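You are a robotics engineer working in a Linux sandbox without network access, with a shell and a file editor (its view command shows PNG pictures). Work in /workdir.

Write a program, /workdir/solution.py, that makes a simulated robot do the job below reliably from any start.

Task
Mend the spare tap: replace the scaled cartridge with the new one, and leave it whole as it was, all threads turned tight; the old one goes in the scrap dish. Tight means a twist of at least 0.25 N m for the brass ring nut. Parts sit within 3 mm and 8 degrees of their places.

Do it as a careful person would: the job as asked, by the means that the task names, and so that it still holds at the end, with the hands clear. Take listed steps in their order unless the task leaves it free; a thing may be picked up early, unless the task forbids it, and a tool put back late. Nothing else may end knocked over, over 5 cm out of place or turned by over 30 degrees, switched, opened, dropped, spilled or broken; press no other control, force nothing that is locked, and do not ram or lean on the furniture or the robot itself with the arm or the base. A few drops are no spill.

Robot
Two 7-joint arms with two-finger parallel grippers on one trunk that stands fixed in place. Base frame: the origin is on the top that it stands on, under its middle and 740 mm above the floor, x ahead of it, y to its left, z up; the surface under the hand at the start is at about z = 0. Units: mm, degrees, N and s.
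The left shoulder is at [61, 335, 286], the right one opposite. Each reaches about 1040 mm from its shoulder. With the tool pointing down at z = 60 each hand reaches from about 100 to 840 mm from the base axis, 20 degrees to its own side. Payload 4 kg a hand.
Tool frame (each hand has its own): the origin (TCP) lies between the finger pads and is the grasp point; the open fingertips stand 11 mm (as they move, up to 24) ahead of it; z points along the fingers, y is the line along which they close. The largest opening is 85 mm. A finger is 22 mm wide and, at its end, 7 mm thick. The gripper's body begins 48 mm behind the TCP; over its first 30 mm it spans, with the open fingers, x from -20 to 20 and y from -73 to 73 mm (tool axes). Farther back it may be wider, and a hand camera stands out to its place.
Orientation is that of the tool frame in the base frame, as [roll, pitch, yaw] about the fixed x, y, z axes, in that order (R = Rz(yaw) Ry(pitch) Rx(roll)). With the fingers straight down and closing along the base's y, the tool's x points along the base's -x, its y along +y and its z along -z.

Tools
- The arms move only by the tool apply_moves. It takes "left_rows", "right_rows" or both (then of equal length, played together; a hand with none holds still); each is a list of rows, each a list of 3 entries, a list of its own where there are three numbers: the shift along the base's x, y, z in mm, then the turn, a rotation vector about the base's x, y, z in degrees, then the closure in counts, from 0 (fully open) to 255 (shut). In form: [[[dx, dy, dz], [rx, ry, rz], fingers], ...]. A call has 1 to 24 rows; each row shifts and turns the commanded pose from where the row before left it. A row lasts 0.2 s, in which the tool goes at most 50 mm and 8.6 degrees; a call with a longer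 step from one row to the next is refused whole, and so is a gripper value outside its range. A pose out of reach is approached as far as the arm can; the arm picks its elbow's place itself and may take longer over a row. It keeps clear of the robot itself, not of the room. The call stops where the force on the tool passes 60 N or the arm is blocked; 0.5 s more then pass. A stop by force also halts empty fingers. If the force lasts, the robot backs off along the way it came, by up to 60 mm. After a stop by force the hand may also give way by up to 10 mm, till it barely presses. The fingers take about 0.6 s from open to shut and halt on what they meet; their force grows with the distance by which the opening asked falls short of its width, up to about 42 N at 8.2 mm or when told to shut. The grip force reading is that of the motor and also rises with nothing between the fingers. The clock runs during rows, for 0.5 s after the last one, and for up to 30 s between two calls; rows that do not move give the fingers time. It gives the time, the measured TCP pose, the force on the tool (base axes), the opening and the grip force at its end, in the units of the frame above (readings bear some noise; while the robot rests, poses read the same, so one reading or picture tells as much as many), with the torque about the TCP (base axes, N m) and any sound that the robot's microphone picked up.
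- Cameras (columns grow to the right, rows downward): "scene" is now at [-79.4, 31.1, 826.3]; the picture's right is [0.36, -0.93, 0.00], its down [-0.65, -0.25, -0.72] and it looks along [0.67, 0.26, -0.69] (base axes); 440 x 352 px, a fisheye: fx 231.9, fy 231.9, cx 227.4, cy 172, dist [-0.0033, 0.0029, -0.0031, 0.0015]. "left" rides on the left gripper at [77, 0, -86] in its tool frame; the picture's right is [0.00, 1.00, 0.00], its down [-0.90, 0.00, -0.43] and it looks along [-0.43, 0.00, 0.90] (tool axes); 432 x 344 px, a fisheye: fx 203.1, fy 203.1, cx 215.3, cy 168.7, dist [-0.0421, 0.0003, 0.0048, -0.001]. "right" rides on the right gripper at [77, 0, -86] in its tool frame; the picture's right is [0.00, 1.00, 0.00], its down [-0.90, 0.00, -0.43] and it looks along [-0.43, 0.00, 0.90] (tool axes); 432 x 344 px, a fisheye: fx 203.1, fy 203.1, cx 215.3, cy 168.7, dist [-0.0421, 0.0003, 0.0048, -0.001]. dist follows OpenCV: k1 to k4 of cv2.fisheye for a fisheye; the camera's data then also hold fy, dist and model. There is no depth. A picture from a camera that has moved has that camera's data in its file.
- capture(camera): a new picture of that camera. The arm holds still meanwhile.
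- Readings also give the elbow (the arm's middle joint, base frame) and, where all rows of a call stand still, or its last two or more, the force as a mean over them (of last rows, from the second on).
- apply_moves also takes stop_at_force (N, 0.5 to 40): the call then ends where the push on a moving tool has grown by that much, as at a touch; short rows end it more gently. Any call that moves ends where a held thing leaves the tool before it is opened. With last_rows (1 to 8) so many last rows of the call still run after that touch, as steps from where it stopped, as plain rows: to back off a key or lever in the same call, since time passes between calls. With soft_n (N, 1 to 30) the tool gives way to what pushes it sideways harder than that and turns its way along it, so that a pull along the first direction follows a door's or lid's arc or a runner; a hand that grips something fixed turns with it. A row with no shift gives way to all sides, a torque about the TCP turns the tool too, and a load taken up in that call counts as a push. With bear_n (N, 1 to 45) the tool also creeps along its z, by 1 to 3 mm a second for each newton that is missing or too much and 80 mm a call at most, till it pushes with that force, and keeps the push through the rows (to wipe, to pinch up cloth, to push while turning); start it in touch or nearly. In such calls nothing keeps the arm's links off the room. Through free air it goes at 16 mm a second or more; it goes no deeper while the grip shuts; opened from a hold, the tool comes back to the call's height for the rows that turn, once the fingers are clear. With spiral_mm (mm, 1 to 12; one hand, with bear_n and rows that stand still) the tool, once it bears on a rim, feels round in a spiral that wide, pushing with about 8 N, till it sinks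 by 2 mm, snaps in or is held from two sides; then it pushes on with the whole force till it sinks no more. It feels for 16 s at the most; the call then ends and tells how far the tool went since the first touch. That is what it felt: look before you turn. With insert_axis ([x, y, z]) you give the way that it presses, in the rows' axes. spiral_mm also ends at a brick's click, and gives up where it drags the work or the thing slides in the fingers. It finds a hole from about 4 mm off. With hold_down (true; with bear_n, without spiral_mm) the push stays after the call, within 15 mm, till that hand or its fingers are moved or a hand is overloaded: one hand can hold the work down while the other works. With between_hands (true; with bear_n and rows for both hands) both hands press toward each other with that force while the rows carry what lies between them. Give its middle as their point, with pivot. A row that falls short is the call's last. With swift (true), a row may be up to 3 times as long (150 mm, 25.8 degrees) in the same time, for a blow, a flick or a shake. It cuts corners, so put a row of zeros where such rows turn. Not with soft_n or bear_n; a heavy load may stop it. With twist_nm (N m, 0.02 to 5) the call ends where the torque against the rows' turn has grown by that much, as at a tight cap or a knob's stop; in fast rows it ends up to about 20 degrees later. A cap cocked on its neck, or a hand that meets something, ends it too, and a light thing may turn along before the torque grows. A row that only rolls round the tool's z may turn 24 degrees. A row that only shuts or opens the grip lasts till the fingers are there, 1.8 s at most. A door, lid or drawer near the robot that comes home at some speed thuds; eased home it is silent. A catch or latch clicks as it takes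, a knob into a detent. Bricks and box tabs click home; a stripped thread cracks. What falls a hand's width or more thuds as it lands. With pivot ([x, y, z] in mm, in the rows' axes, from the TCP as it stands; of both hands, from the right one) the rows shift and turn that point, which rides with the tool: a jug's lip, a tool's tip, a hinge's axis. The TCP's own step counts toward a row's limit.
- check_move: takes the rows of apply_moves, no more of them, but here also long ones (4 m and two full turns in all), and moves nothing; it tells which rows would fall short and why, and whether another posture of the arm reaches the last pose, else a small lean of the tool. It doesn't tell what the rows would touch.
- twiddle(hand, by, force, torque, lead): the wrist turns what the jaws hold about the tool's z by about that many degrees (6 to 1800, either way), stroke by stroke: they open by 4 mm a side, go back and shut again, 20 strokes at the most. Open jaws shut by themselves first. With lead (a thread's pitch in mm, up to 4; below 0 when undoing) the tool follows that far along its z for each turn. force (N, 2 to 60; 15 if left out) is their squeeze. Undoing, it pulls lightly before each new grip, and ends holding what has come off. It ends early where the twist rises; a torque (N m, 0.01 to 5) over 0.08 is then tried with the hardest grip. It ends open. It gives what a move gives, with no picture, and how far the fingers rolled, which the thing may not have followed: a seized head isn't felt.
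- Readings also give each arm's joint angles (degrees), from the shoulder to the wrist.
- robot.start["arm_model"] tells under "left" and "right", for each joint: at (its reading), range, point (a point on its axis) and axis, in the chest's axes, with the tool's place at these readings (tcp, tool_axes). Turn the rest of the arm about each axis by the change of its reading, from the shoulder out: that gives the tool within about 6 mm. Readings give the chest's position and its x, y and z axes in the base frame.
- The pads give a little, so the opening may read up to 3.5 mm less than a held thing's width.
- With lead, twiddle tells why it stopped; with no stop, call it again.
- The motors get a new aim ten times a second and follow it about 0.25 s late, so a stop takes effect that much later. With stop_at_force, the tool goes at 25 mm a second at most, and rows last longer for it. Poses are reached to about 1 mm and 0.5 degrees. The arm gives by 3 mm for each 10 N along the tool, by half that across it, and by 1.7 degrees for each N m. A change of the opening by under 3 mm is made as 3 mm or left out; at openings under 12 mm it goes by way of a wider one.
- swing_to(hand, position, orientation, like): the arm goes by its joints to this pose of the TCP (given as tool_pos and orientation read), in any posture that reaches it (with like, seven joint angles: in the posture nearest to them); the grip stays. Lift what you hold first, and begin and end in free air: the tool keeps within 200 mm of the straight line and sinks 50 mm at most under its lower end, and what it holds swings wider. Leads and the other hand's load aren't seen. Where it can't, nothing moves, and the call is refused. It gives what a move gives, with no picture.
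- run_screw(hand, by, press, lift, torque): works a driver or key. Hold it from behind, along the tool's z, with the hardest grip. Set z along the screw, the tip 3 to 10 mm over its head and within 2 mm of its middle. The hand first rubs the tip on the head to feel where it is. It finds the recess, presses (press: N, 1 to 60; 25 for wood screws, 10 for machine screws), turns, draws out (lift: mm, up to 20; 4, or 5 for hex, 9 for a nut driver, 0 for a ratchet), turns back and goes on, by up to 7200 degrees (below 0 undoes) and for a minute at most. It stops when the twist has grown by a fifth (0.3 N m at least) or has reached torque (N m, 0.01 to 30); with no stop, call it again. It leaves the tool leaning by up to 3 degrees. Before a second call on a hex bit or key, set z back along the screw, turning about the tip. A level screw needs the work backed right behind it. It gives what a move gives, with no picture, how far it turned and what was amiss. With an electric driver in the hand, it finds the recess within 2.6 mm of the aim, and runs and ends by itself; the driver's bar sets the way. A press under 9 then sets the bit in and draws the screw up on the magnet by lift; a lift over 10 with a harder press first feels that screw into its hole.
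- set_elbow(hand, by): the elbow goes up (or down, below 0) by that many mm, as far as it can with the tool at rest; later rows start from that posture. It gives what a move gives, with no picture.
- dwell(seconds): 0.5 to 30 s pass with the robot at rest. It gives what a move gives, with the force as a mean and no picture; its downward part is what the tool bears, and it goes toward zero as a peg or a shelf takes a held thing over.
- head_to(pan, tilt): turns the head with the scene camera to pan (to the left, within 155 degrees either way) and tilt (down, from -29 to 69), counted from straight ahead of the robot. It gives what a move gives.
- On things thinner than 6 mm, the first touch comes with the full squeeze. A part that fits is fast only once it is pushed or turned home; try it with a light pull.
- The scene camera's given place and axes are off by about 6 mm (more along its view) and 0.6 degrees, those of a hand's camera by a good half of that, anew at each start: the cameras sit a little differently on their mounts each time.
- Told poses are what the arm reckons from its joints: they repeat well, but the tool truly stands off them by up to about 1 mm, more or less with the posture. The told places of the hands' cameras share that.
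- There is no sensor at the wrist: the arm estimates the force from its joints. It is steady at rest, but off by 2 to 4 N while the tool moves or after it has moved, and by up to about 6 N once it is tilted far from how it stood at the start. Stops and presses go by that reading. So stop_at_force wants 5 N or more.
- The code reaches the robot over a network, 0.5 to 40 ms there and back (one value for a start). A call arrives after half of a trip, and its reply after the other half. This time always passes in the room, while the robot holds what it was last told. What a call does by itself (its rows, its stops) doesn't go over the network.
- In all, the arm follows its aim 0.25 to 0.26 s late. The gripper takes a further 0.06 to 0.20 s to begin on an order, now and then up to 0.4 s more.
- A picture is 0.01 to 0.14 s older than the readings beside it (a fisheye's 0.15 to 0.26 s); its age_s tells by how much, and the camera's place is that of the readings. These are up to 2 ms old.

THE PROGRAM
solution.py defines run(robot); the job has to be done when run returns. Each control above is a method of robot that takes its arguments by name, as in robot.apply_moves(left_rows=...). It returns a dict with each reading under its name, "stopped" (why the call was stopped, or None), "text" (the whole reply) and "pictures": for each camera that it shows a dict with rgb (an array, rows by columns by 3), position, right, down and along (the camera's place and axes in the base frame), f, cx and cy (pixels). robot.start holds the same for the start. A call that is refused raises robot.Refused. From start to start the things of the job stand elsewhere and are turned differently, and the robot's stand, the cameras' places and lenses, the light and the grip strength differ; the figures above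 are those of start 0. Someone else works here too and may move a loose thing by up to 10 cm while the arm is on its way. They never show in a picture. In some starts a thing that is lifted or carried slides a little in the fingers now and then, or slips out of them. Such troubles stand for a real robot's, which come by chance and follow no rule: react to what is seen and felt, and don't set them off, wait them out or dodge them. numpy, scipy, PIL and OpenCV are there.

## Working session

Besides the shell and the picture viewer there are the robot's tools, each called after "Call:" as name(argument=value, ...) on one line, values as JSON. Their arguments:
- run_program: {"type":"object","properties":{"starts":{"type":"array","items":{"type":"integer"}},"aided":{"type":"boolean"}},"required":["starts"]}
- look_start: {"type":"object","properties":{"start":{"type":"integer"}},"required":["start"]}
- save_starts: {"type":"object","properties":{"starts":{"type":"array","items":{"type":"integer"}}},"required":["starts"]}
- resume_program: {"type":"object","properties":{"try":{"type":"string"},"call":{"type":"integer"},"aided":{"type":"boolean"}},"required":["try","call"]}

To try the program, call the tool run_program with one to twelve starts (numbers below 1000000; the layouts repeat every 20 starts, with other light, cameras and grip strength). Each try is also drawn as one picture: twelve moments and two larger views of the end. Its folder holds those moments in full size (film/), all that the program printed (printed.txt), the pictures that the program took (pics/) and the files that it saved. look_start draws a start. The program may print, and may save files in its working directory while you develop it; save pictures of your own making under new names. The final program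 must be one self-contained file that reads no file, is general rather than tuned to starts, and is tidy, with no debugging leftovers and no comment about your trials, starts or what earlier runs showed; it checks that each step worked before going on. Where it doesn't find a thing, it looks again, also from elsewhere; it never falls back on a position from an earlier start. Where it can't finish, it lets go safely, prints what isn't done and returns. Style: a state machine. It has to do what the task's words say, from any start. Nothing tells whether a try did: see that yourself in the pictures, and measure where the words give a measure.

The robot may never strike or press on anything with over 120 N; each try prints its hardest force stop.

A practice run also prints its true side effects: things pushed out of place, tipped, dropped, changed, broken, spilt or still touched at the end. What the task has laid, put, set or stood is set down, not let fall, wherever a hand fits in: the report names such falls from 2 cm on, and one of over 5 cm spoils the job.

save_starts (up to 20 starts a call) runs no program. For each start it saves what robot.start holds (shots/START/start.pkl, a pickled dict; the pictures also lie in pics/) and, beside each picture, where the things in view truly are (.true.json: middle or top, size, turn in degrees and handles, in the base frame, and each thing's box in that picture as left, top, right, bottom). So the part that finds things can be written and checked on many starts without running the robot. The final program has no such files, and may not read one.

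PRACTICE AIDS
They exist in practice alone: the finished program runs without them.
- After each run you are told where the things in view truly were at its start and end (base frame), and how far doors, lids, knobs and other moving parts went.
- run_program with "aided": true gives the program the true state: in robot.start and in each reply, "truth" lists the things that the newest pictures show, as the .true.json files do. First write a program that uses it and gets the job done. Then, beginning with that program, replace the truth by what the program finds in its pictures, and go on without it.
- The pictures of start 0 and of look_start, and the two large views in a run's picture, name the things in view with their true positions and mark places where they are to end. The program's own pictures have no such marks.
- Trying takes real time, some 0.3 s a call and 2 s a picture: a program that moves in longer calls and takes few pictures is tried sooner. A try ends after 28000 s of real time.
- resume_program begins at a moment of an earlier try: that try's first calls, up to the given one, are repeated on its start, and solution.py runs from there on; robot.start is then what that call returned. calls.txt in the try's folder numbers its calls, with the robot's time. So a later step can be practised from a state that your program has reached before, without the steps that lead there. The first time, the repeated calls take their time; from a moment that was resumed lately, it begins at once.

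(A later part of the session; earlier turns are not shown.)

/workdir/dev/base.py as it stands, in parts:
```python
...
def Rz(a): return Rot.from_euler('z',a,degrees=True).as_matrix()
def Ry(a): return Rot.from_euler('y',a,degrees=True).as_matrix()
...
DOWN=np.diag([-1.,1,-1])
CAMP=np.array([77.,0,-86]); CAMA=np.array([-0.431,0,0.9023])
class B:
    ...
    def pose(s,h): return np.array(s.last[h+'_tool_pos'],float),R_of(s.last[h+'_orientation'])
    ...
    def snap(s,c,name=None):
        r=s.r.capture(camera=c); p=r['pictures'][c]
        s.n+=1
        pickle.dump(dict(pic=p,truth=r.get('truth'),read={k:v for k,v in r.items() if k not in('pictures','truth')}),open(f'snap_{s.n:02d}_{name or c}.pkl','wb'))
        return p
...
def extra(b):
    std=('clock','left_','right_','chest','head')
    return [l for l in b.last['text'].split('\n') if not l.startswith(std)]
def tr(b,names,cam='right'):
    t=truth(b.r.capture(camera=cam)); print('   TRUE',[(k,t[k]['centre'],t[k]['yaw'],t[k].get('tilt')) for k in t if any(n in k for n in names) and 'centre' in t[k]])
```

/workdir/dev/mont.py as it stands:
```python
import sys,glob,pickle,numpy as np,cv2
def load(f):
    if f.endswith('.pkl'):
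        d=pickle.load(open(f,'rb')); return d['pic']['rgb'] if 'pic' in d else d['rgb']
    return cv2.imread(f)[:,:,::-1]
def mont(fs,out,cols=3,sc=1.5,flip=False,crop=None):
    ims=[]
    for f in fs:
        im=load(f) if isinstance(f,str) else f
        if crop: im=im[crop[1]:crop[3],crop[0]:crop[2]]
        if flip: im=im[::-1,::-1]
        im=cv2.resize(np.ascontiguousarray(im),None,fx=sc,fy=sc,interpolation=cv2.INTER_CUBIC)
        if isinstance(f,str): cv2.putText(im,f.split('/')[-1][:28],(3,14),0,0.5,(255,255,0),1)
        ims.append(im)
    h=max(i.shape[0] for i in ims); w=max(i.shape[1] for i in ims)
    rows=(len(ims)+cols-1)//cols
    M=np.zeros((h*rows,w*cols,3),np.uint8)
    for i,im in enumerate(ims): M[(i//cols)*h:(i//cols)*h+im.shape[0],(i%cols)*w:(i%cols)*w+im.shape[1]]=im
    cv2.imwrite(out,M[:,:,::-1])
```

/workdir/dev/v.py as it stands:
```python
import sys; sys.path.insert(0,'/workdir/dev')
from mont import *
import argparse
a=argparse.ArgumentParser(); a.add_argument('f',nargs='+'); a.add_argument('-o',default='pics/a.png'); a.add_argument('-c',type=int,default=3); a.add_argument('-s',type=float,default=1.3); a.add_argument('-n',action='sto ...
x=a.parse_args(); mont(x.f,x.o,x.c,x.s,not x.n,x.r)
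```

Call:
run_program(starts=[0], aided=true)

```text
start 0: the program ran to its end; ended at 108 s after 74 calls; force stops 0; side effects: none; picture: runs/007_start0/film.png
truly, at the start (base frame, mm): spare mixer tap middle [243.0, 8.0, 52.0], turned -122.0 degrees; new cartridge middle [410.0, 258.0, 41.0], turned -110.0 degrees; chrome dome cover middle [262.0, 37.0, 111.0], turned -122.0 degrees; mixer handle middle [244.0, 8.0, 149.0], turned -122.0 degrees; scrap dish top [318.0, -264.0, 4.0], turned -115.0 degrees; cartridge board middle [355.0, 259.0, 4.0], turned -99.0 degrees; spare tap leaflet middle [612.0, 28.0, 133.0], turned -84.0 degrees
truly, at the end (base frame, mm): spare mixer tap middle [243.0, 8.0, 52.0], turned -122.0 degrees; new cartridge middle [410.0, 258.0, 41.0], turned -110.0 degrees; chrome dome cover middle [262.0, 37.0, 111.0], turned -122.0 degrees; mixer handle middle [244.0, 8.0, 149.0], turned -122.0 degrees; scrap dish top [318.0, -264.0, 4.0], turned -115.0 degrees; cartridge board middle [355.0, 259.0, 4.0], turned -99.0 degrees; coarse filter middle [35.0, -105.0, 30.0], turned -96.0 degrees; mill crank middle [35.0, 175.0, 13.0], turned -178.0 degrees; spare tap leaflet middle [612.0, 28.0, 133.0], turned -84.0 degrees; scrap dish middle [318.0, -264.0, 13.0], turned -115.0 degrees
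 allow a turn about the tool's z of: [0.0, -240.0]"]
roll right t 88.3 p [261.8, 37.8, 209.8] o [-179.9, -0.1, -59.9] F [-0.3, -0.4, 0.0] T [-0.14, -0.06, 0.06] w 85.1 gf 0.1 j7 -73.4 stop None
[110.9, 45.9, 88.5, 101.7, -46.7, 80.7, -73.4] ["right joints allow a turn about the tool's z of: [0.0, -290.0]"]
roll right t 89.8 p [262.3, 37.2, 210.1] o [-179.8, 0.0, -108.3] F [0.8, 0.2, 0.6] T [-0.09, 0.28, 0.03] w 85.1 gf 0.0 j7 -121.8 stop None
[110.9, 45.8, 88.5, 101.7, -46.5, 80.6, -121.8] ["right joints allow a turn about the tool's z of: [0.0, -360.0]"]
roll right t 94.0 p [262.1, 36.6, 209.0] o [-179.9, -0.2, -179.8] F [0.9, 0.2, 0.4] T [-0.17, 0.14, -0.12] w 85.1 gf 0.1 j7 67.9 stop None
[15.6, 53.8, -90.2, 98.3, 53.8, 85.3, 67.9] ["right joints allow a turn about the tool's z of: [290.0, -120.0]"]
roll right t 96.1 p [262.4, 36.7, 209.7] o [179.7, 0.1, -83.9] F [-0.2, -0.3, 1.2] T [-0.15, 0.13, 0.07] w 85.1 gf 0.0 j7 152.6 stop None
[18.9, 69.3, -107.9, 98.4, 66.0, 103.2, 152.6] ["right joints allow a turn about the tool's z of: [360.0, -30.0]"]
roll right t 97.7 p [262.3, 37.4, 209.5] o [-179.9, -0.1, 179.6] F [-0.8, -0.3, 0.2] T [0.02, -0.05, -0.01] w 85.1 gf 0.1 j7 96.4 stop None
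[28.6, 28.4, -47.5, 98.6, 23.0, 63.3, 96.4] ["right joints allow a turn about the tool's z of: [340.0, -120.0]"]
{'stopped': None, 'text': 'right hand would fall short: row 2 (row 2: joint 4 at its end (1 is at the shoulder); short by 96.0 mm and 0.0 degrees; no clear posture reaches the last pose from here; it does with the tool turned by [-15.0, 0.0, 0.0] degrees about the base axes)', 'right hand would fall short': 'row 2 (row 2: joint 4 at its end (1 is at the shoulder); short by 96.0 mm and 0.0 degrees; no clear posture reaches the last pose from here; it does with the tool turned by [-15.0, 0.0, 0.0] degrees about the base axes)'}
{'stopped': None, 'text': 'every row is in reach', 'every row is in reach': ''}
{'stopped': None, 'text': 'right hand would fall short: row 1, 2 (row 1: joint 6, 7 at its end (1 is at the shoulder); short by 2.0 mm and 44.0 degrees; another posture of the arm reaches the last pose)', 'right hand would fall short': 'row 1, 2 (row 1: joint 6, 7 at its end (1 is at the shoulder); short by 2.0 mm and 44.0 degrees; another posture of the arm reaches the last pose)'}
0 85.1 0.1 98.5
30 75.2 0.0 99.4
60 65.2 0.1 100.7
90 55.3 0.0 101.6
120 45.2 0.0 102.5
150 35.3 0.1 103.5
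180 25.2 0.0 104.4
210 15.1 0.1 105.3
230 8.5 0.1 106.4
255 0.0 30.0 107.5
```

```bash
cd /workdir; cat runs/007_start0/printed.txt | grep -v -E '^(left|chest|head)' | cut -c1-420 | head -48
```

```text
big 6 [-0.4  0.1 -0.3] [-0.3  0.   0. ] [-0.3  0.  -0.1] [-179.8, 0.0, -180.0] [180.0, 0.0, 180.0] [0.7, -0.6, 0.1] [0.6, -0.81, 0.04] [0.6, -0.79, 0.04] [0.06, 0.0, 0.22] [46.0, 14.9, -10.3, 90.7, 2.7, 74.6, 123.4]
mid 3 [-0.1  0.5 -1.1] [ 0.2 -0.2 -0.3] [ 0.2 -0.2 -0.4] [-179.9, 0.1, 180.0] [180.0, 0.0, 180.0] [-0.2, -1.2, 1.3] [0.16, -1.17, 1.29] [0.18, -1.17, 1.27] [0.27, 0.08, 0.27] [51.8, 18.8, -12.4, 95.3, 4.4, 66.4, 114.7]
dn 3 [ 0.1  0.  -0.3] [ 0.  -0.1 -0.2] [ 0.   0.  -0.2] [180.0, 0.0, 180.0] [180.0, 0.0, 180.0] [0.6, 0.6, 0.9] [0.63, 0.6, 0.83] [0.61, 0.62, 0.85] [-0.17, 0.04, 0.13] [53.4, 20.5, -10.2, 98.6, 4.1, 61.2, 115.0]
dn 5 [ 0.1  0.1 -0.4] [0.1 0.2 0.1] [0.1 0.2 0. ] [180.0, 0.0, 180.0] [180.0, 0.0, 180.0] [0.1, 0.3, 0.8] [0.18, 0.3, 0.77] [0.16, 0.32, 0.79] [-0.24, 0.11, 0.21] [53.4, 21.2, -10.3, 99.7, 4.3, 59.5, 114.8]
small 2 [-0.2  0.2  0. ] [-0.2  0.2  0. ] [-0.2  0.2  0. ] [180.0, 0.0, 180.0] [180.0, 0.0, 180.0] [0.1, 0.3, 0.8] [0.14, 0.38, 0.78] [0.14, 0.39, 0.78] [-0.25, 0.11, 0.23] [53.4, 21.2, -10.3, 99.7, 4.3, 59.5, 114.8]
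small 2 [ 0.4  0.3 -0.2] [ 0.3  0.3 -0.2] [ 0.3  0.3 -0.2] [180.0, 0.0, 180.0] [180.0, 0.0, 180.0] [-0.1, 0.0, 1.1] [-0.08, -0.04, 1.09] [-0.11, -0.05, 1.1] [-0.21, 0.08, 0.24] [53.4, 21.3, -10.3, 99.6, 4.3, 59.5, 114.9]
small 2 [-0.1  0.3 -0.2] [-0.1  0.3 -0.2] [-0.1  0.3 -0.2] [180.0, 0.0, 180.0] [180.0, 0.0, 180.0] [-0.1, -0.1, 1.1] [-0.12, -0.09, 1.12] [-0.12, -0.07, 1.11] [-0.22, 0.08, 0.23] [53.4, 21.3, -10.3, 99.6, 4.3, 59.5, 114.9]
small 2 [-0.1 -0.2 -0.2] [-0.1 -0.2 -0.2] [-0.1 -0.2 -0.2] [180.0, 0.0, 180.0] [180.0, 0.0, 180.0] [-0.1, -0.1, 1.2] [-0.12, -0.02, 1.14] [-0.18, -0.03, 1.15] [-0.21, 0.08, 0.23] [53.4, 21.3, -10.3, 99.6, 4.3, 59.5, 114.9]
small 2 [-0.1 -0.7 -0.2] [-0.1 -0.7 -0.2] [-0.1 -0.7 -0.2] [180.0, 0.0, 180.0] [180.0, 0.0, 180.0] [-0.2, 0.0, 1.1] [-0.18, -0.04, 1.16] [-0.15, -0.06, 1.16] [-0.21, 0.07, 0.22] [53.4, 21.3, -10.3, 99.6, 4.3, 59.5, 114.9]
small 2 [-0.1  0.1 -0.3] [ 0.   0.1 -0.3] [ 0.1  0.1 -0.3] [180.0, 0.0, 180.0] [180.0, 0.0, 180.0] [0.1, 0.7, 1.0] [0.17, 0.62, 0.88] [0.19, 0.61, 0.88] [-0.22, 0.12, 0.18] [53.4, 21.2, -10.3, 99.7, 4.3, 59.4, 114.8]
small 2 [-0.1 -0.2 -0.4] [ 0.  -0.1 -0.1] [ 0.  -0.1 -0.1] [180.0, 0.0, 180.0] [180.0, 0.0, 180.0] [0.7, 0.2, 1.1] [0.67, 0.11, 1.12] [0.65, 0.12, 1.09] [-0.07, 0.17, 0.15] [53.4, 21.5, -10.3, 100.2, 4.5, 58.6, 114.7]
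small 2 [ 0.   0.  -0.1] [ 0.  -0.1  0.1] [ 0.  -0.1  0. ] [180.0, 0.0, 180.0] [180.0, 0.0, 180.0] [0.3, 0.4, 1.6] [0.25, 0.41, 1.58] [0.24, 0.41, 1.62] [-0.24, 0.02, 0.24] [53.4, 21.9, -10.4, 100.7, 4.6, 57.8, 114.6]
small 2 [ 0.  -0.3  0. ] [-0.1 -0.3 -0.5] [-0.1 -0.3 -0.4] [179.9, 0.1, 180.0] [180.0, 0.0, 180.0] [0.6, -1.0, -1.4] [0.58, -1.0, -1.38] [0.57, -1.0, -1.36] [0.15, 0.14, 0.05] [53.2, 21.2, -10.6, 99.8, 4.4, 59.4, 114.7]
small 2 [ 0.4 -0.6 -0.2] [ 0.1 -0.4 -0.4] [ 0.1 -0.4 -0.3] [179.9, 0.1, 180.0] [180.0, 0.0, 180.0] [-0.2, -0.8, -1.2] [-0.43, -0.83, -1.04] [-0.44, -0.84, -1.03] [0.14, -0.18, -0.04] [52.9, 19.9, -10.9, 97.6, 4.2, 62.9, 114.9]
big 5 [ 0.2 -0.3 -0.5] [-0.1  0.1 -0.4] [-0.1  0.1 -0.4] [179.9, -0.1, 180.0] [180.0, 0.0, 180.0] [-0.8, 0.6, 0.3] [-0.82, 0.63, 0.33] [-0.82, 0.63, 0.35] [-0.17, -0.08, 0.16] [28.9, 17.4, -6.6, 96.9, 2.2, 65.8, 143.9]
big 5 [-0.4  0.2 -0.2] [-0.3 -0.3 -0.2] [-0.3 -0.3 -0.2] [-179.8, 0.2, 180.0] [180.0, 0.0, -180.0] [0.8, 0.1, 0.8] [0.65, 0.37, 0.91] [0.61, 0.42, 0.98] [0.01, 0.14, 0.05] [52.2, 19.9, -11.9, 97.6, 4.6, 62.9, 114.5]
dn 5 [-0.2  0.  -1.1] [ 0.1  0.1 -0.3] [ 0.1  0.1 -0.3] [180.0, 0.0, -180.0] [180.0, 0.0, -180.0] [0.4, -0.7, 1.4] [0.37, -0.8, 1.51] [0.37, -0.78, 1.5] [0.02, 0.1, 0.12] [52.2, 21.4, -12.0, 99.7, 5.1, 59.5, 114.1]
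clock: 82.0
right_tool_pos: [262.1, 37.1, 209.7]
right_orientation: [180.0, 0.0, -180.0]
right_contact_force: [0.4, -0.8, 1.4]
right_mean force: [0.37, -0.78, 1.5]
right_ft_torque: [0.02, 0.1, 0.12]
right_grip_width: 85.1
right_grip_force: 0.0
right_joint angles: [52.2, 21.4, -12.0, 99.7, 5.1, 59.5, 114.1]
right_elbow: [157.9, -213.0, 677.9]
roll right t 83.1 p [262.1, 36.9, 209.9] o [-179.8, -0.2, 132.0] F [0.4, 1.2, 1.4] T [-0.17, -0.02, 0.09] w 85.1 gf 0.1 j7 81.8 stop None
[79.4, 21.5, 25.4, 100.6, -10.7, 60.4, 81.8] ["right joints allow a turn about the tool's z of: [250.0, -170.0]"]
roll right t 84.2 p [261.8, 36.8, 210.2] o [-179.9, 0.0, 83.9] F [0.1, 0.2, 0.1] T [-0.01, 0.0, 0.05] w 85.1 gf 0.0 j7 51.9 stop None
[102.5, 29.6, 61.7, 101.4, -28.4, 66.4, 51.9] ["right joints allow a turn about the tool's z of: [100.0, -150.0]"]
roll right t 85.3 p [262.0, 37.3, 210.3] o [179.9, -0.2, 35.8] F [-0.1, -0.3, 0.1] T [0.19, 0.04, 0.21] w 85.1 gf 0.1 j7 21.7 stop None
[110.9, 45.2, 87.8, 101.8, -46.0, 80.0, 21.7] ["right joints allow a turn about the tool's z of: [0.0, -190.0]"]
roll right t 86.8 p [262.1, 36.9, 210.0] o [-180.0, 0.0, -12.2] F [0.1, -0.2, -0.6] T [-0.03, 0.22, 0.04] w 85.1 gf 0.0 j7 -26.4 stop None
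[110.7, 45.0, 87.5, 101.7, -45.8, 79.9, -26.4] ["right joints allow a turn about the tool's z of: [0.0, -240.0]"]
roll right t 88.3 p [261.8, 37.8, 209.8] o [-179.9, -0.1, -59.9] F [-0.3, -0.4, 0.0] T [-0.14, -0.06, 0.06] w 85.1 gf 0.1 j7 -73.4 stop None
[110.9, 45.9, 88.5, 101.7, -46.7, 80.7, -73.4] ["right joints allow a turn about the tool's z of: [0.0, -290.0]"]
roll right t 89.8 p [262.3, 37.2, 210.1] o [-179.8, 0.0, -108.3] F [0.8, 0.2, 0.6] T [-0.09, 0.28, 0.03] w 85.1 gf 0.0 j7 -121.8 stop None
[110.9, 45.8, 88.5, 101.7, -46.5, 80.6, -121.8] ["right joints allow a turn about the tool's z of: [0.0, -360.0]"]
roll right t 94.0 p [262.1, 36.6, 209.0] o [-179.9, -0.2, -179.8] F [0.9, 0.2, 0.4] T [-0.17, 0.14, -0.12] w 85.1 gf 0.1 j7 67.9 stop None
[15.6, 53.8, -90.2, 98.3, 53.8, 85.3, 67.9] ["right joints allow a turn about the tool's z of: [290.0, -120.0]"]
roll right t 96.1 p [262.4, 36.7, 209.7] o [179.7, 0.1, -83.9] F [-0.2, -0.3, 1.2] T [-0.15, 0.13, 0.07] w 85.1 gf 0.0 j7 152.6 stop None
[18.9, 69.3, -107.9, 98.4, 66.0, 103.2, 152.6] ["right joints allow a turn about the tool's z of: [360.0, -30.0]"]
roll right t 97.7 p [262.3, 37.4, 209.5] o [-179.9, -0.1, 179.6] F [-0.8, -0.3, 0.2] T [0.02, -0.05, -0.01] w 85.1 gf 0.1 j7 96.4 stop None
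[28.6, 28.4, -47.5, 98.6, 23.0, 63.3, 96.4] ["right joints allow a turn about the tool's z of: [340.0, -120.0]"]
{'stopped': None, 'text': 'right hand would fall short: row 2 (row 2: joint 4 at its end (1 is at the shoulder); short by 96.0 mm and 0.0 degrees; no clear posture reaches the last pose from here; it does with the tool turned by [-15.0, 0.0, 0.0] degrees about the base axes)', 'right hand would fall short': 'row 2 (row 2: joint 4 at its end (1 is at the shoulder); short by 96.0 mm and 0.0 degrees; no clear posture re
{'stopped': None, 'text': 'every row is in reach', 'every row is in reach': ''}
{'stopped': None, 'text': 'right hand would fall short: row 1, 2 (row 1: joint 6, 7 at its end (1 is at the shoulder); short by 2.0 mm and 44.0 degrees; another posture of the arm reaches the last pose)', 'right hand would fall short': 'row 1, 2 (row 1: joint 6, 7 at its end (1 is at the shoulder); short by 2.0 mm and 44.0 degrees; another posture of the arm reaches the last pose)'}
```

```bash
cd /workdir; cat >> dev/base.py <<'EOF'
SH={'left':np.array([61,335.]),'right':np.array([61,-335.])}
def wrap(a): return (a+180)%360-180
def az(h,p): d=np.array(p[:2])-SH[h]; return np.degrees(np.arctan2(d[1],d[0]))
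def Rt(phi,tilt=0): return Rz(phi+180)@Ry(-tilt)@DOWN
class A:
    """arm with tracked command: position, azimuth of camera side, tilt"""
    def __init__(s,b,h): s.b=b; s.h=h; s.sync(True)
    def sync(s,full=False):
        p,R=s.b.pose(s.h); s.p=p; s.R=R
        y=R[:,1]; phi=np.degrees(np.arctan2(y[1],y[0]))+90
        j7=s.b.last[s.h+'_joint angles'][6]
        ref=az(s.h,p)+(j7 if s.h=='right' else -j7) if full else s.phi
        s.phi=ref+wrap(phi-ref); s.tilt=np.degrees(np.arcsin(np.clip((Rz(-s.phi)@R[:,2])[0],-1,1)))*-1
    def go(s,p=None,phi=None,tilt=None,g=None,step=40,ang=8,settle=0,**k):
        p=s.p if p is None else np.array(p,float); phi=s.phi if phi is None else phi; tilt=s.tilt if tilt is None else tilt
        g=s.b.g[s.h] if g is None else g
        n=int(max(1,np.ceil(np.linalg.norm(p-s.p)/step),np.ceil((np.hypot(phi-s.phi,tilt-s.tilt)+0.3)/ang)))
        rows=[]; R=s.R
        for i in range(1,n+1):
            R2=Rt(s.phi+(phi-s.phi)*i/n,s.tilt+(tilt-s.tilt)*i/n)
            rows.append([((p-s.p)/n).tolist(),Rot.from_matrix(R2@R.T).as_rotvec(degrees=True).tolist(),int(g)]); R=R2
        rows+=[[[0,0,0],[0,0,0],int(g)]]*settle
        s.p,s.phi,s.tilt,s.R=p,phi,tilt,R
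        for i in range(0,len(rows),24):
            s.b.rows(s.h,rows[i:i+24],**k)
            if s.b.last['stopped']: s.sync(); break
        if np.linalg.norm(s.b.pose(s.h)[0]-s.p)>8: print('SHORT',s.p); s.sync()
        return s.b.last
    def near(s,phi,p=None): a=az(s.h,s.p if p is None else p); return a+wrap(phi-a)
    def z(s,z,**k): return s.go([s.p[0],s.p[1],z],**k)
    def grip(s,g): return s.b.grip(s.h,g)
    def show(s,t=''): s.b.show(s.h,t); e=[x for x in extra(s.b) if 'joints allow' not in x]; e and print('     ',e)
    def look(s,target,phi,tilt,dist,**k):
        R=Rt(phi,tilt); return s.go(np.array(target,float)-R@CAMA*dist-R@CAMP,phi,tilt,settle=2,**k)
    def down(s,P,ztouch,f=6):
        s.go([P[0],P[1],s.p[2]]); s.z(ztouch+8); s.z(ztouch-6,step=2,stop_at_force=f); s.show('down')
        assert s.b.pose(s.h)[0][2]<ztouch+3
def cnt(w): return int(round((85.1-w)/0.3333))
EOF
cat > dev/e7.py <<'EOF'
def run(robot):
    b=B(robot); L=A(b,'left'); Rr=A(b,'right')
    print(L.phi,L.tilt,Rr.phi,Rr.tilt)
    C=np.array([262.2,37.6]); yaw=-122
    Rr.go([320,-330,420])
    L.go([*C,230],L.near(yaw,C),0); L.z(156,step=20,settle=2); L.grip(255); L.show('handle')
    L.z(180,step=4); L.z(220); L.go([480,330,220]); L.down([480,330],25); L.grip(cnt(70)); L.z(200); tr(b,['handle'],'left')
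    L.go([330,400,350])
    a=Rr
    a.go([*C,200],a.near(-30,C),0); a.z(124,step=20,settle=2); a.grip(255); a.show('dome'); a.z(200,step=20)
    a.down([440,-130],32); a.grip(cnt(70)); a.z(200); tr(b,['dome'])
    c=az('right',C)
    a.go([*C,200],c-90); a.z(121,step=20,settle=2); 
    for i in range(6):
        a.grip(255); a.show('grip')
        a.go([*C,a.p[2]+0.75],c+90); a.show('turned'); print(b.last['right_joint angles'])
        tr(b,['nut','mixer tap'])
        if i>=3:
            z=a.p[2]; a.z(z+3,step=1); a.show('pull')
            if b.last['right_contact_force'][2]>-5: break
            a.z(z)
        a.grip(cnt(60)); a.go(phi=c-90,ang=22,settle=1)
    a.z(200,step=5); a.show('up'); b.snap('right','nut'); tr(b,['nut','mixer tap','scaled'])
EOF
cat dev/base.py dev/e7.py > solution.py
```

```text
(no output)
```

Call:
run_program(starts=[0], aided=true)

```text
start 0: the program crashed; ended at 18 s after 10 calls; force stops 0; side effects: tap handle is still touched; picture: runs/008_start0/film.png
truly, at the start (base frame, mm): spare mixer tap middle [243.0, 8.0, 52.0], turned -122.0 degrees; new cartridge middle [410.0, 258.0, 41.0], turned -110.0 degrees; chrome dome cover middle [262.0, 37.0, 111.0], turned -122.0 degrees; mixer handle middle [244.0, 8.0, 149.0], turned -122.0 degrees; scrap dish top [318.0, -264.0, 4.0], turned -115.0 degrees; cartridge board middle [355.0, 259.0, 4.0], turned -99.0 degrees; spare tap leaflet middle [612.0, 28.0, 133.0], turned -84.0 degrees
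truly, at the end (base frame, mm): spare mixer tap middle [243.0, 8.0, 52.0], turned -122.0 degrees; new cartridge middle [410.0, 258.0, 41.0], turned -110.0 degrees; chrome dome cover middle [262.0, 37.0, 111.0], turned -122.0 degrees; mixer handle middle [463.0, 302.0, 27.0], turned -122.0 degrees; scaled cartridge middle [262.0, 37.0, 113.0], turned -122.0 degrees; scrap dish top [318.0, -264.0, 4.0], turned -115.0 degrees; cartridge board middle [355.0, 259.0, 4.0], turned -99.0 degrees; spare tap leaflet middle [612.0, 28.0, 133.0], turned -84.0 degrees; scrap dish middle [318.0, -264.0, 13.0], turned -115.0 degrees; yellow tea towel middle [346.0, -487.0, 20.0], its own corners [[348.0, -472.0, 1.0], [464.0, -550.0, 2.0], [369.0, -459.0, 2.0], [209.0, -499.0, 2.0]], 20% lying open
-179.99999999999994 0.1 180.0 -0.0
handle left t 7.5 p [261.6, 37.0, 155.9] o [-179.9, -0.1, -122.2] F [0.0, 0.6, 1.7] T [-0.12, 0.02, 0.16] w 48.1 gf 41.8 j7 54.7 stop None
down left t 17.7 p [480.1, 329.2, 29.1] o [179.7, -0.2, -121.8] F [0.1, -0.1, 4.4] T [-0.17, 0.23, 0.03] w 48.1 gf 41.5 j7 112.0 stop stopped in row 5 (left hand): the force on the tool changed by as much as was asked; the commanded pose now lies on the row's line, as far along as the tool got
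      ["stopped in row 5 (left hand): the force on the tool changed by as much as was asked; the commanded pose now lies on the row's line, as far along as the tool got"]
Traceback (most recent call last):
  File "solution.py", line 98, in run
    L.z(180,step=4); L.z(220); L.go([480,330,220]); L.down([480,330],25); L.grip(cnt(70)); L.z(200); tr(b,['handle'],'left')
                                                    ~~~~~~^^^^^^^^^^^^^^
  File "solution.py", line 90, in down
    assert s.b.pose(s.h)[0][2]<ztouch+3
           ^^^^^^^^^^^^^^^^^^^^^^^^^^^^
AssertionError
```

```bash
cd /workdir; cat runs/008_start0/printed.txt | cut -c1-250 | head -30; tail -2 runs/008_start0/calls.txt
```

```text
-179.99999999999994 0.1 180.0 -0.0
handle left t 7.5 p [261.6, 37.0, 155.9] o [-179.9, -0.1, -122.2] F [0.0, 0.6, 1.7] T [-0.12, 0.02, 0.16] w 48.1 gf 41.8 j7 54.7 stop None
down left t 17.7 p [480.1, 329.2, 29.1] o [179.7, -0.2, -121.8] F [0.1, -0.1, 4.4] T [-0.17, 0.23, 0.03] w 48.1 gf 41.5 j7 112.0 stop stopped in row 5 (left hand): the force on the tool changed by as much as was asked; the commanded pose now lies on 
      ["stopped in row 5 (left hand): the force on the tool changed by as much as was asked; the commanded pose now lies on the row's line, as far along as the tool got"]
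Traceback (most recent call last):
  File "solution.py", line 98, in run
    L.z(180,step=4); L.z(220); L.go([480,330,220]); L.down([480,330],25); L.grip(cnt(70)); L.z(200); tr(b,['handle'],'left')
                                                    ~~~~~~^^^^^^^^^^^^^^
  File "solution.py", line 90, in down
    assert s.b.pose(s.h)[0][2]<ztouch+3
           ^^^^^^^^^^^^^^^^^^^^^^^^^^^^
AssertionError
9 16.2 s apply_moves
10 17.7 s apply_moves
```

```bash
cd /workdir; sed -i 's/L.go(\[480,330,220\]); L.down(\[480,330\],25)/L.go([470,460,220]); L.down([470,460],25)/' dev/e7.py; cat dev/base.py dev/e7.py > solution.py
```

```text
(no output)
```

Call:
run_program(starts=[0], aided=true)

```text
start 0: the program ran to its end; ended at 92 s after 49 calls; force stops 0; side effects: tap nut is still touched; picture: runs/009_start0/film.png
truly, at the start (base frame, mm): spare mixer tap middle [243.0, 8.0, 52.0], turned -122.0 degrees; new cartridge middle [410.0, 258.0, 41.0], turned -110.0 degrees; chrome dome cover middle [262.0, 37.0, 111.0], turned -122.0 degrees; mixer handle middle [244.0, 8.0, 149.0], turned -122.0 degrees; scrap dish top [318.0, -264.0, 4.0], turned -115.0 degrees; cartridge board middle [355.0, 259.0, 4.0], turned -99.0 degrees; spare tap leaflet middle [612.0, 28.0, 133.0], turned -84.0 degrees
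truly, at the end (base frame, mm): spare mixer tap middle [244.0, 10.0, 120.0], turned -123.0 degrees; new cartridge middle [410.0, 258.0, 41.0], turned -110.0 degrees; brass ring nut middle [262.0, 38.0, 181.0], turned -129.0 degrees; chrome dome cover middle [440.0, -130.0, 19.0], turned -123.0 degrees; mixer handle middle [452.0, 432.0, 18.0], turned -123.0 degrees; scaled cartridge middle [261.0, 38.0, 182.0], turned -123.0 degrees; scrap dish top [318.0, -264.0, 4.0], turned -115.0 degrees; cartridge board middle [355.0, 259.0, 4.0], turned -99.0 degrees; coarse filter middle [35.0, -105.0, 30.0], turned -96.0 degrees; mill crank middle [35.0, 175.0, 13.0], turned -178.0 degrees; spare tap leaflet middle [612.0, 28.0, 133.0], turned -84.0 degrees; scrap dish middle [318.0, -264.0, 13.0], turned -115.0 degrees
d pose now lies on the row's line, as far along as the tool got
      ["stopped in row 7 (right hand): the force on the tool changed by as much as was asked; the commanded pose now lies on the row's line, as far along as the tool got"]
   TRUE [('chrome dome cover', [440.0, -130.0, 19.0], -123.0, 0)]
grip right t 48.0 p [261.8, 37.7, 120.5] o [180.0, -0.1, -28.5] F [0.2, -0.6, 1.4] T [0.48, -0.37, 0.11] w 47.2 gf 41.6 j7 -92.0 stop None
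turned right t 53.2 p [262.2, 37.5, 121.0] o [179.9, 0.3, 151.9] F [-0.4, -2.5, 0.4] T [-0.17, -0.21, 0.0] w 46.8 gf 41.7 j7 54.4 stop None
[27.4, 39.6, -52.1, 106.2, 38.9, 53.9, 54.4]
   TRUE [('spare mixer tap', [243.0, 8.0, 52.0], -122.0, 0), ('brass ring nut', [262.0, 37.0, 110.0], 57.0, 0)]
grip right t 58.5 p [261.8, 37.6, 120.4] o [179.9, 0.1, -28.5] F [0.6, 0.4, 2.7] T [-0.4, 0.47, 0.15] w 46.8 gf 41.7 j7 -39.1 stop None
turned right t 63.6 p [262.1, 37.5, 120.8] o [-180.0, 0.3, 151.6] F [1.3, -3.3, -0.4] T [0.15, -0.11, 0.04] w 46.8 gf 40.8 j7 109.5 stop None
[82.2, 30.3, 29.8, 108.2, -19.7, 46.6, 109.5]
   TRUE [('spare mixer tap', [243.0, 8.0, 52.0], -122.0, 0), ('brass ring nut', [262.0, 37.0, 110.0], -124.0, 0)]
grip right t 69.6 p [261.8, 37.5, 120.3] o [179.9, 0.1, -28.4] F [0.8, -3.4, 0.1] T [0.32, -0.28, 0.2] w 46.8 gf 41.7 j7 -38.1 stop None
turned right t 74.7 p [262.1, 37.4, 120.8] o [-180.0, 0.2, 151.9] F [0.1, -3.3, 0.4] T [0.13, -0.2, 0.03] w 46.8 gf 41.4 j7 111.4 stop None
[83.5, 30.6, 31.9, 108.3, -21.3, 47.1, 111.4]
   TRUE [('spare mixer tap', [243.0, 8.0, 52.0], -122.0, 0), ('brass ring nut', [262.0, 37.0, 111.0], 56.0, 0)]
grip right t 80.9 p [261.7, 37.5, 120.7] o [179.9, 0.1, -28.2] F [2.2, -0.4, -0.2] T [-0.04, 0.35, -0.01] w 46.8 gf 41.7 j7 -37.4 stop None
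turned right t 86.0 p [262.2, 37.3, 121.3] o [179.9, 0.1, 152.2] F [0.0, -4.1, 3.2] T [-0.16, 0.17, 0.02] w 46.8 gf 41.6 j7 111.2 stop None
[82.8, 30.3, 30.9, 108.3, -20.7, 46.8, 111.2]
   TRUE [('spare mixer tap', [243.0, 8.0, 52.0], -123.0, 0), ('brass ring nut', [262.0, 37.0, 112.0], -124.0, 0)]
pull right t 87.2 p [262.1, 37.3, 121.3] o [179.9, 0.1, 152.2] F [1.2, -3.0, -3.9] T [-0.11, 0.12, 0.08] w 46.8 gf 42.0 j7 111.1 stop None
up right t 91.5 p [261.7, 38.4, 197.2] o [-179.6, 0.0, 151.9] F [-0.1, 0.3, -30.7] T [0.52, -0.59, 0.06] w 46.4 gf 40.8 j7 105.9 stop None
   TRUE [('spare mixer tap', [244.0, 10.0, 120.0], -123.0, 1), ('brass ring nut', [262.0, 38.0, 181.0], -129.0, 1), ('scaled cartridge', [261.0, 38.0, 182.0], -123.0, 1)]
```

```bash
cd /workdir; cat runs/009_start0/printed.txt | cut -c1-170 | grep -v 'stopped in row' | head -24; tail -2 runs/009_start0/calls.txt
```

```text
-179.99999999999994 0.1 180.0 -0.0
handle left t 7.5 p [261.6, 37.0, 155.9] o [-179.9, -0.1, -122.2] F [0.0, 0.6, 1.7] T [-0.12, 0.02, 0.16] w 48.1 gf 41.8 j7 54.7 stop None
   TRUE [('mixer handle', [452.0, 432.0, 18.0], -123.0, 0)]
dome right t 33.3 p [263.0, 37.8, 125.7] o [179.7, 0.0, -30.0] F [0.2, -0.7, 0.3] T [0.05, 0.01, -0.01] w 52.0 gf 42.2 j7 -93.7 stop None
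      ['heard: pop']
   TRUE [('chrome dome cover', [440.0, -130.0, 19.0], -123.0, 0)]
grip right t 48.0 p [261.8, 37.7, 120.5] o [180.0, -0.1, -28.5] F [0.2, -0.6, 1.4] T [0.48, -0.37, 0.11] w 47.2 gf 41.6 j7 -92.0 stop None
turned right t 53.2 p [262.2, 37.5, 121.0] o [179.9, 0.3, 151.9] F [-0.4, -2.5, 0.4] T [-0.17, -0.21, 0.0] w 46.8 gf 41.7 j7 54.4 stop None
[27.4, 39.6, -52.1, 106.2, 38.9, 53.9, 54.4]
   TRUE [('spare mixer tap', [243.0, 8.0, 52.0], -122.0, 0), ('brass ring nut', [262.0, 37.0, 110.0], 57.0, 0)]
grip right t 58.5 p [261.8, 37.6, 120.4] o [179.9, 0.1, -28.5] F [0.6, 0.4, 2.7] T [-0.4, 0.47, 0.15] w 46.8 gf 41.7 j7 -39.1 stop None
turned right t 63.6 p [262.1, 37.5, 120.8] o [-180.0, 0.3, 151.6] F [1.3, -3.3, -0.4] T [0.15, -0.11, 0.04] w 46.8 gf 40.8 j7 109.5 stop None
[82.2, 30.3, 29.8, 108.2, -19.7, 46.6, 109.5]
   TRUE [('spare mixer tap', [243.0, 8.0, 52.0], -122.0, 0), ('brass ring nut', [262.0, 37.0, 110.0], -124.0, 0)]
grip right t 69.6 p [261.8, 37.5, 120.3] o [179.9, 0.1, -28.4] F [0.8, -3.4, 0.1] T [0.32, -0.28, 0.2] w 46.8 gf 41.7 j7 -38.1 stop None
turned right t 74.7 p [262.1, 37.4, 120.8] o [-180.0, 0.2, 151.9] F [0.1, -3.3, 0.4] T [0.13, -0.2, 0.03] w 46.8 gf 41.4 j7 111.4 stop None
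[83.5, 30.6, 31.9, 108.3, -21.3, 47.1, 111.4]
   TRUE [('spare mixer tap', [243.0, 8.0, 52.0], -122.0, 0), ('brass ring nut', [262.0, 37.0, 111.0], 56.0, 0)]
grip right t 80.9 p [261.7, 37.5, 120.7] o [179.9, 0.1, -28.2] F [2.2, -0.4, -0.2] T [-0.04, 0.35, -0.01] w 46.8 gf 41.7 j7 -37.4 stop None
turned right t 86.0 p [262.2, 37.3, 121.3] o [179.9, 0.1, 152.2] F [0.0, -4.1, 3.2] T [-0.16, 0.17, 0.02] w 46.8 gf 41.6 j7 111.2 stop None
[82.8, 30.3, 30.9, 108.3, -20.7, 46.8, 111.2]
   TRUE [('spare mixer tap', [243.0, 8.0, 52.0], -123.0, 0), ('brass ring nut', [262.0, 37.0, 112.0], -124.0, 0)]
pull right t 87.2 p [262.1, 37.3, 121.3] o [179.9, 0.1, 152.2] F [1.2, -3.0, -3.9] T [-0.11, 0.12, 0.08] w 46.8 gf 42.0 j7 111.1 stop None
up right t 91.5 p [261.7, 38.4, 197.2] o [-179.6, 0.0, 151.9] F [-0.1, 0.3, -30.7] T [0.52, -0.59, 0.06] w 46.4 gf 40.8 j7 105.9 stop None
48 91.5 s capture
49 91.5 s capture
```

```bash
cd /workdir; tail -8 runs/009_start0/calls.txt | tr '\n' ';'; cat > dev/e8.py <<'EOF'
def run(robot):
    b=B(robot); b.g['right']=255; L=A(b,'left'); a=A(b,'right'); h='right'
    C=np.array([262.2,37.5]); yaw=-122
    c=az('right',C)
    for i in range(6):
        a.grip(cnt(60)); a.sync(); a.go([*C,123],phi=c-45,ang=22,settle=1)
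        a.grip(255); a.sync(); a.show('grip')
        a.go([*C,a.p[2]+0.4],c+45); a.show('turned')
        tr(b,['nut','mixer tap'])
        z=b.pose(h)[0][2]; a.z(a.p[2]+4,step=1); a.show('pull')
        if b.pose(h)[0][2]-z>2.5: break
        a.z(a.p[2]-4)
    a.z(140,step=2,stop_at_force=10); a.show('up'); a.z(190,step=8); b.snap('right','nut'); tr(b,['nut','mixer tap','scaled'])
    a.down([440,-50],22); a.grip(cnt(70)); a.sync(); a.z(200); tr(b,['nut'])
    a.look([*C,120],c+120,30,150); b.snap(h,'old')
    a.go([*C,190],c+90,0); b.snap(h,'old')
    a.z(128,step=20,settle=2); a.grip(255); a.sync(); a.show('cart'); b.snap(h,'oldgrip')
    for i in range(5): a.z(a.p[2]+2,step=1); a.show('pull')
    a.z(190,step=5,stop_at_force=15); a.show('up');  tr(b,['scaled','mixer tap'])
    a.go([300,-60,300],c+90,0)
    L.look([*C,100],-180,-25,140); b.snap('left','bore'); L.look([*C,100],-180,0,140); b.snap('left','bore')
    L.go([330,400,350],-180,0)
    a.go([300,60,330],c+30,-70); a.show()
    L.look([300,80,325],-270,55,170); L.show(); b.snap('left','bottom')
EOF
cat dev/base.py dev/e8.py > solution.py
```

```text
42 79.3 s apply_moves;43 80.9 s apply_moves;44 86.0 s apply_moves;45 86.1 s capture;46 87.2 s apply_moves;47 91.5 s apply_moves;48 91.5 s capture;49 91.5 s capture;
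```

```bash
cd /workdir; sed -i 's/L.look(\[300,80,325\],-270,55,170)/L.go([330,400,350],70,0); L.look([300,100,315],80,55,170)/' dev/e8.py; cat dev/base.py dev/e8.py > solution.py
```

```text
(no output)
```

Call:
resume_program(try="009_start0", call=45, aided=true)

```text
start 0: the program ran to its end; ended at 189 s after 69 calls; force stops 0; side effects: tap cartridge old is still touched; picture: runs/010_start0/film.png
truly, at the start (base frame, mm): spare mixer tap middle [243.0, 8.0, 52.0], turned -122.0 degrees; new cartridge middle [410.0, 258.0, 41.0], turned -110.0 degrees; chrome dome cover middle [262.0, 37.0, 111.0], turned -122.0 degrees; mixer handle middle [244.0, 8.0, 149.0], turned -122.0 degrees; scrap dish top [318.0, -264.0, 4.0], turned -115.0 degrees; cartridge board middle [355.0, 259.0, 4.0], turned -99.0 degrees; spare tap leaflet middle [612.0, 28.0, 133.0], turned -84.0 degrees
truly, at the end (base frame, mm): spare mixer tap middle [243.0, 8.0, 52.0], turned -123.0 degrees; new cartridge middle [410.0, 258.0, 41.0], turned -110.0 degrees; brass ring nut middle [441.0, -50.0, 13.0], turned -35.0 degrees; chrome dome cover middle [440.0, -130.0, 19.0], turned -123.0 degrees; mixer handle middle [452.0, 432.0, 18.0], turned -123.0 degrees; scaled cartridge middle [299.0, 74.0, 326.0], turned -180.0 degrees; scrap dish top [318.0, -264.0, 4.0], turned -115.0 degrees; cartridge board middle [355.0, 259.0, 4.0], turned -99.0 degrees; spare tap leaflet middle [612.0, 28.0, 133.0], turned -84.0 degrees; coarse filter middle [35.0, -105.0, 30.0], turned -96.0 degrees; mill crank middle [35.0, 175.0, 13.0], turned -178.0 degrees
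stop None
   TRUE [('spare mixer tap', [243.0, 8.0, 52.0], -123.0, 0), ('brass ring nut', [262.0, 37.0, 113.0], -36.0, 0)]
pull right t 134.7 p [262.1, 37.8, 126.6] o [180.0, -0.2, 107.0] F [-0.6, -0.4, -2.2] T [0.01, -0.17, 0.01] w 46.8 gf 41.7 j7 82.4 stop None
up right t 136.6 p [262.2, 37.6, 139.4] o [180.0, -0.2, 107.0] F [0.0, -0.2, -1.2] T [-0.07, 0.15, 0.07] w 46.8 gf 41.5 j7 81.9 stop None
   TRUE [('spare mixer tap', [243.0, 8.0, 52.0], -123.0, 0), ('brass ring nut', [263.0, 36.0, 180.0], -35.0, 0), ('scaled cartridge', [262.0, 37.0, 113.0], -123.0, 0)]
down right t 144.6 p [441.0, -49.2, 22.9] o [180.0, -0.1, 107.0] F [0.7, 0.9, 2.5] T [-0.36, 0.29, 0.26] w 46.8 gf 41.4 j7 111.8 stop stopped in row 6 (right hand): the force on the tool changed by as much as was asked; the commanded pose now lies on the row's line, as far along as the tool got
      ["stopped in row 6 (right hand): the force on the tool changed by as much as was asked; the commanded pose now lies on the row's line, as far along as the tool got"]
   TRUE [('brass ring nut', [441.0, -50.0, 13.0], -35.0, 0)]
cart right t 156.8 p [261.8, 36.6, 127.5] o [179.9, 0.2, 151.1] F [0.8, 1.7, 0.7] T [0.03, -0.25, 0.14] w 34.7 gf 41.5 j7 118.7 stop None
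pull right t 157.8 p [262.0, 36.3, 128.8] o [-180.0, 0.1, 151.2] F [-0.2, 2.7, -0.6] T [-0.06, -0.17, 0.05] w 34.7 gf 41.8 j7 118.7 stop None
pull right t 159.4 p [262.0, 36.6, 131.5] o [-180.0, 0.1, 151.1] F [0.4, 0.8, -1.1] T [0.01, -0.1, -0.02] w 34.7 gf 42.0 j7 118.4 stop None
pull right t 160.3 p [261.9, 36.4, 133.6] o [-179.9, 0.1, 151.1] F [0.2, 0.6, -0.6] T [0.05, -0.01, -0.02] w 34.7 gf 42.0 j7 118.2 stop None
pull right t 161.3 p [261.8, 36.6, 135.8] o [-179.9, 0.1, 151.1] F [0.6, 0.7, -0.5] T [0.0, -0.03, -0.02] w 34.7 gf 41.8 j7 118.0 stop None
pull right t 162.2 p [262.1, 36.5, 137.9] o [-179.9, 0.1, 151.1] F [0.3, 1.2, -0.6] T [-0.16, 0.02, 0.05] w 34.7 gf 41.6 j7 117.8 stop None
up right t 164.9 p [262.0, 37.1, 191.2] o [180.0, 0.1, 151.1] F [-1.1, -0.8, -0.7] T [0.04, -0.09, -0.08] w 34.7 gf 41.6 j7 113.6 stop None
   TRUE [('spare mixer tap', [243.0, 8.0, 52.0], -123.0, 0), ('scaled cartridge', [262.0, 37.0, 177.0], -123.0, 0)]
SHORT [278.86   37.5   140.322]
 right t 178.8 p [300.0, 60.5, 330.2] o [179.4, -70.1, 92.2] F [-0.6, -0.4, 1.6] T [-0.34, 0.05, 0.04] w 34.7 gf 41.7 j7 142.3 stop None
 left t 188.8 p [310.2, 151.7, 356.3] o [-179.6, 55.0, 80.0] F [3.0, -0.2, 2.8] T [0.16, 0.02, -0.26] w 85.1 gf 0.0 j7 -47.3 stop None
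```

```bash
cd /workdir; cat runs/010_start0/printed.txt | cut -c1-170 | grep -v 'stopped in row' | head -20; tail -2 runs/010_start0/calls.txt;  python3 dev/v.py runs/010_start0/snap_0*.pkl -s 2.2 -r 116 70 316 270 -c 4
```

```text
grip right t 91.7 p [262.0, 37.2, 121.9] o [-179.9, -0.2, 16.3] F [0.2, -2.3, 0.2] T [-0.11, 0.09, 0.12] w 46.8 gf 42.4 j7 7.1 stop None
turned right t 94.7 p [262.1, 37.3, 122.3] o [-179.9, -0.1, 106.7] F [-0.5, -2.2, 0.0] T [-0.13, -0.08, 0.05] w 46.8 gf 41.5 j7 83.5 stop None
   TRUE [('spare mixer tap', [243.0, 8.0, 52.0], -123.0, 0), ('brass ring nut', [262.0, 37.0, 112.0], -34.0, 0)]
pull right t 96.0 p [262.1, 37.3, 122.4] o [-179.8, -0.1, 106.7] F [1.6, -0.9, -10.4] T [-0.08, -0.07, 0.08] w 46.8 gf 41.2 j7 83.5 stop None
grip right t 101.6 p [262.0, 37.3, 123.3] o [179.7, -0.1, 16.6] F [-0.7, 0.1, 0.7] T [-0.23, 0.03, 0.18] w 46.8 gf 41.2 j7 6.8 stop None
turned right t 104.5 p [262.0, 37.3, 123.6] o [179.9, 0.2, 106.6] F [0.8, 0.0, 0.1] T [0.09, 0.16, 0.1] w 46.8 gf 41.4 j7 82.7 stop None
   TRUE [('spare mixer tap', [243.0, 8.0, 52.0], -123.0, 0), ('brass ring nut', [262.0, 37.0, 113.0], 56.0, 0)]
pull right t 105.9 p [262.0, 37.4, 123.6] o [179.9, 0.3, 106.5] F [3.5, 1.9, -11.4] T [0.05, 0.2, 0.15] w 46.8 gf 40.6 j7 82.5 stop None
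grip right t 111.3 p [262.1, 37.3, 122.8] o [-179.9, -0.1, 16.7] F [-0.4, 0.2, 0.7] T [-0.05, -0.15, -0.02] w 46.8 gf 41.3 j7 7.4 stop None
turned right t 114.2 p [262.0, 37.4, 123.2] o [-179.9, -0.1, 106.7] F [-1.4, 0.5, 2.3] T [-0.04, -0.24, 0.22] w 46.8 gf 41.5 j7 83.4 stop None
   TRUE [('spare mixer tap', [243.0, 8.0, 52.0], -123.0, 0), ('brass ring nut', [262.0, 37.0, 113.0], 145.0, 0)]
pull right t 115.6 p [261.9, 37.4, 123.3] o [180.0, 0.0, 106.7] F [3.0, 2.2, -11.6] T [0.04, 0.12, 0.18] w 46.8 gf 41.6 j7 83.2 stop None
grip right t 120.8 p [262.1, 37.4, 122.3] o [180.0, 0.1, 16.5] F [-0.6, -1.0, 0.9] T [0.23, -0.05, 0.09] w 46.8 gf 41.2 j7 7.1 stop None
turned right t 123.7 p [261.9, 37.5, 122.5] o [180.0, 0.2, 106.7] F [-3.1, -0.5, 2.4] T [-0.05, -0.45, 0.13] w 46.8 gf 42.0 j7 82.8 stop None
   TRUE [('spare mixer tap', [243.0, 8.0, 52.0], -123.0, 0), ('brass ring nut', [262.0, 37.0, 113.0], -125.0, 0)]
pull right t 125.0 p [261.9, 37.5, 122.5] o [179.9, 0.2, 106.5] F [-0.3, 3.2, -7.3] T [-0.21, -0.31, 0.1] w 46.8 gf 41.3 j7 82.6 stop None
grip right t 130.5 p [262.5, 37.6, 123.3] o [180.0, -0.2, 16.6] F [0.0, 0.2, -0.2] T [-0.1, 0.04, 0.15] w 46.8 gf 41.2 j7 7.0 stop None
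turned right t 133.4 p [262.0, 37.8, 123.3] o [-180.0, -0.2, 106.6] F [0.3, 1.0, 0.1] T [-0.11, 0.13, 0.03] w 46.8 gf 41.5 j7 82.4 stop None
   TRUE [('spare mixer tap', [243.0, 8.0, 52.0], -123.0, 0), ('brass ring nut', [262.0, 37.0, 113.0], -36.0, 0)]
pull right t 134.7 p [262.1, 37.8, 126.6] o [180.0, -0.2, 107.0] F [-0.6, -0.4, -2.2] T [0.01, -0.17, 0.01] w 46.8 gf 41.7 j7 82.4 stop None
113 188.8 s apply_moves
114 188.8 s capture
```

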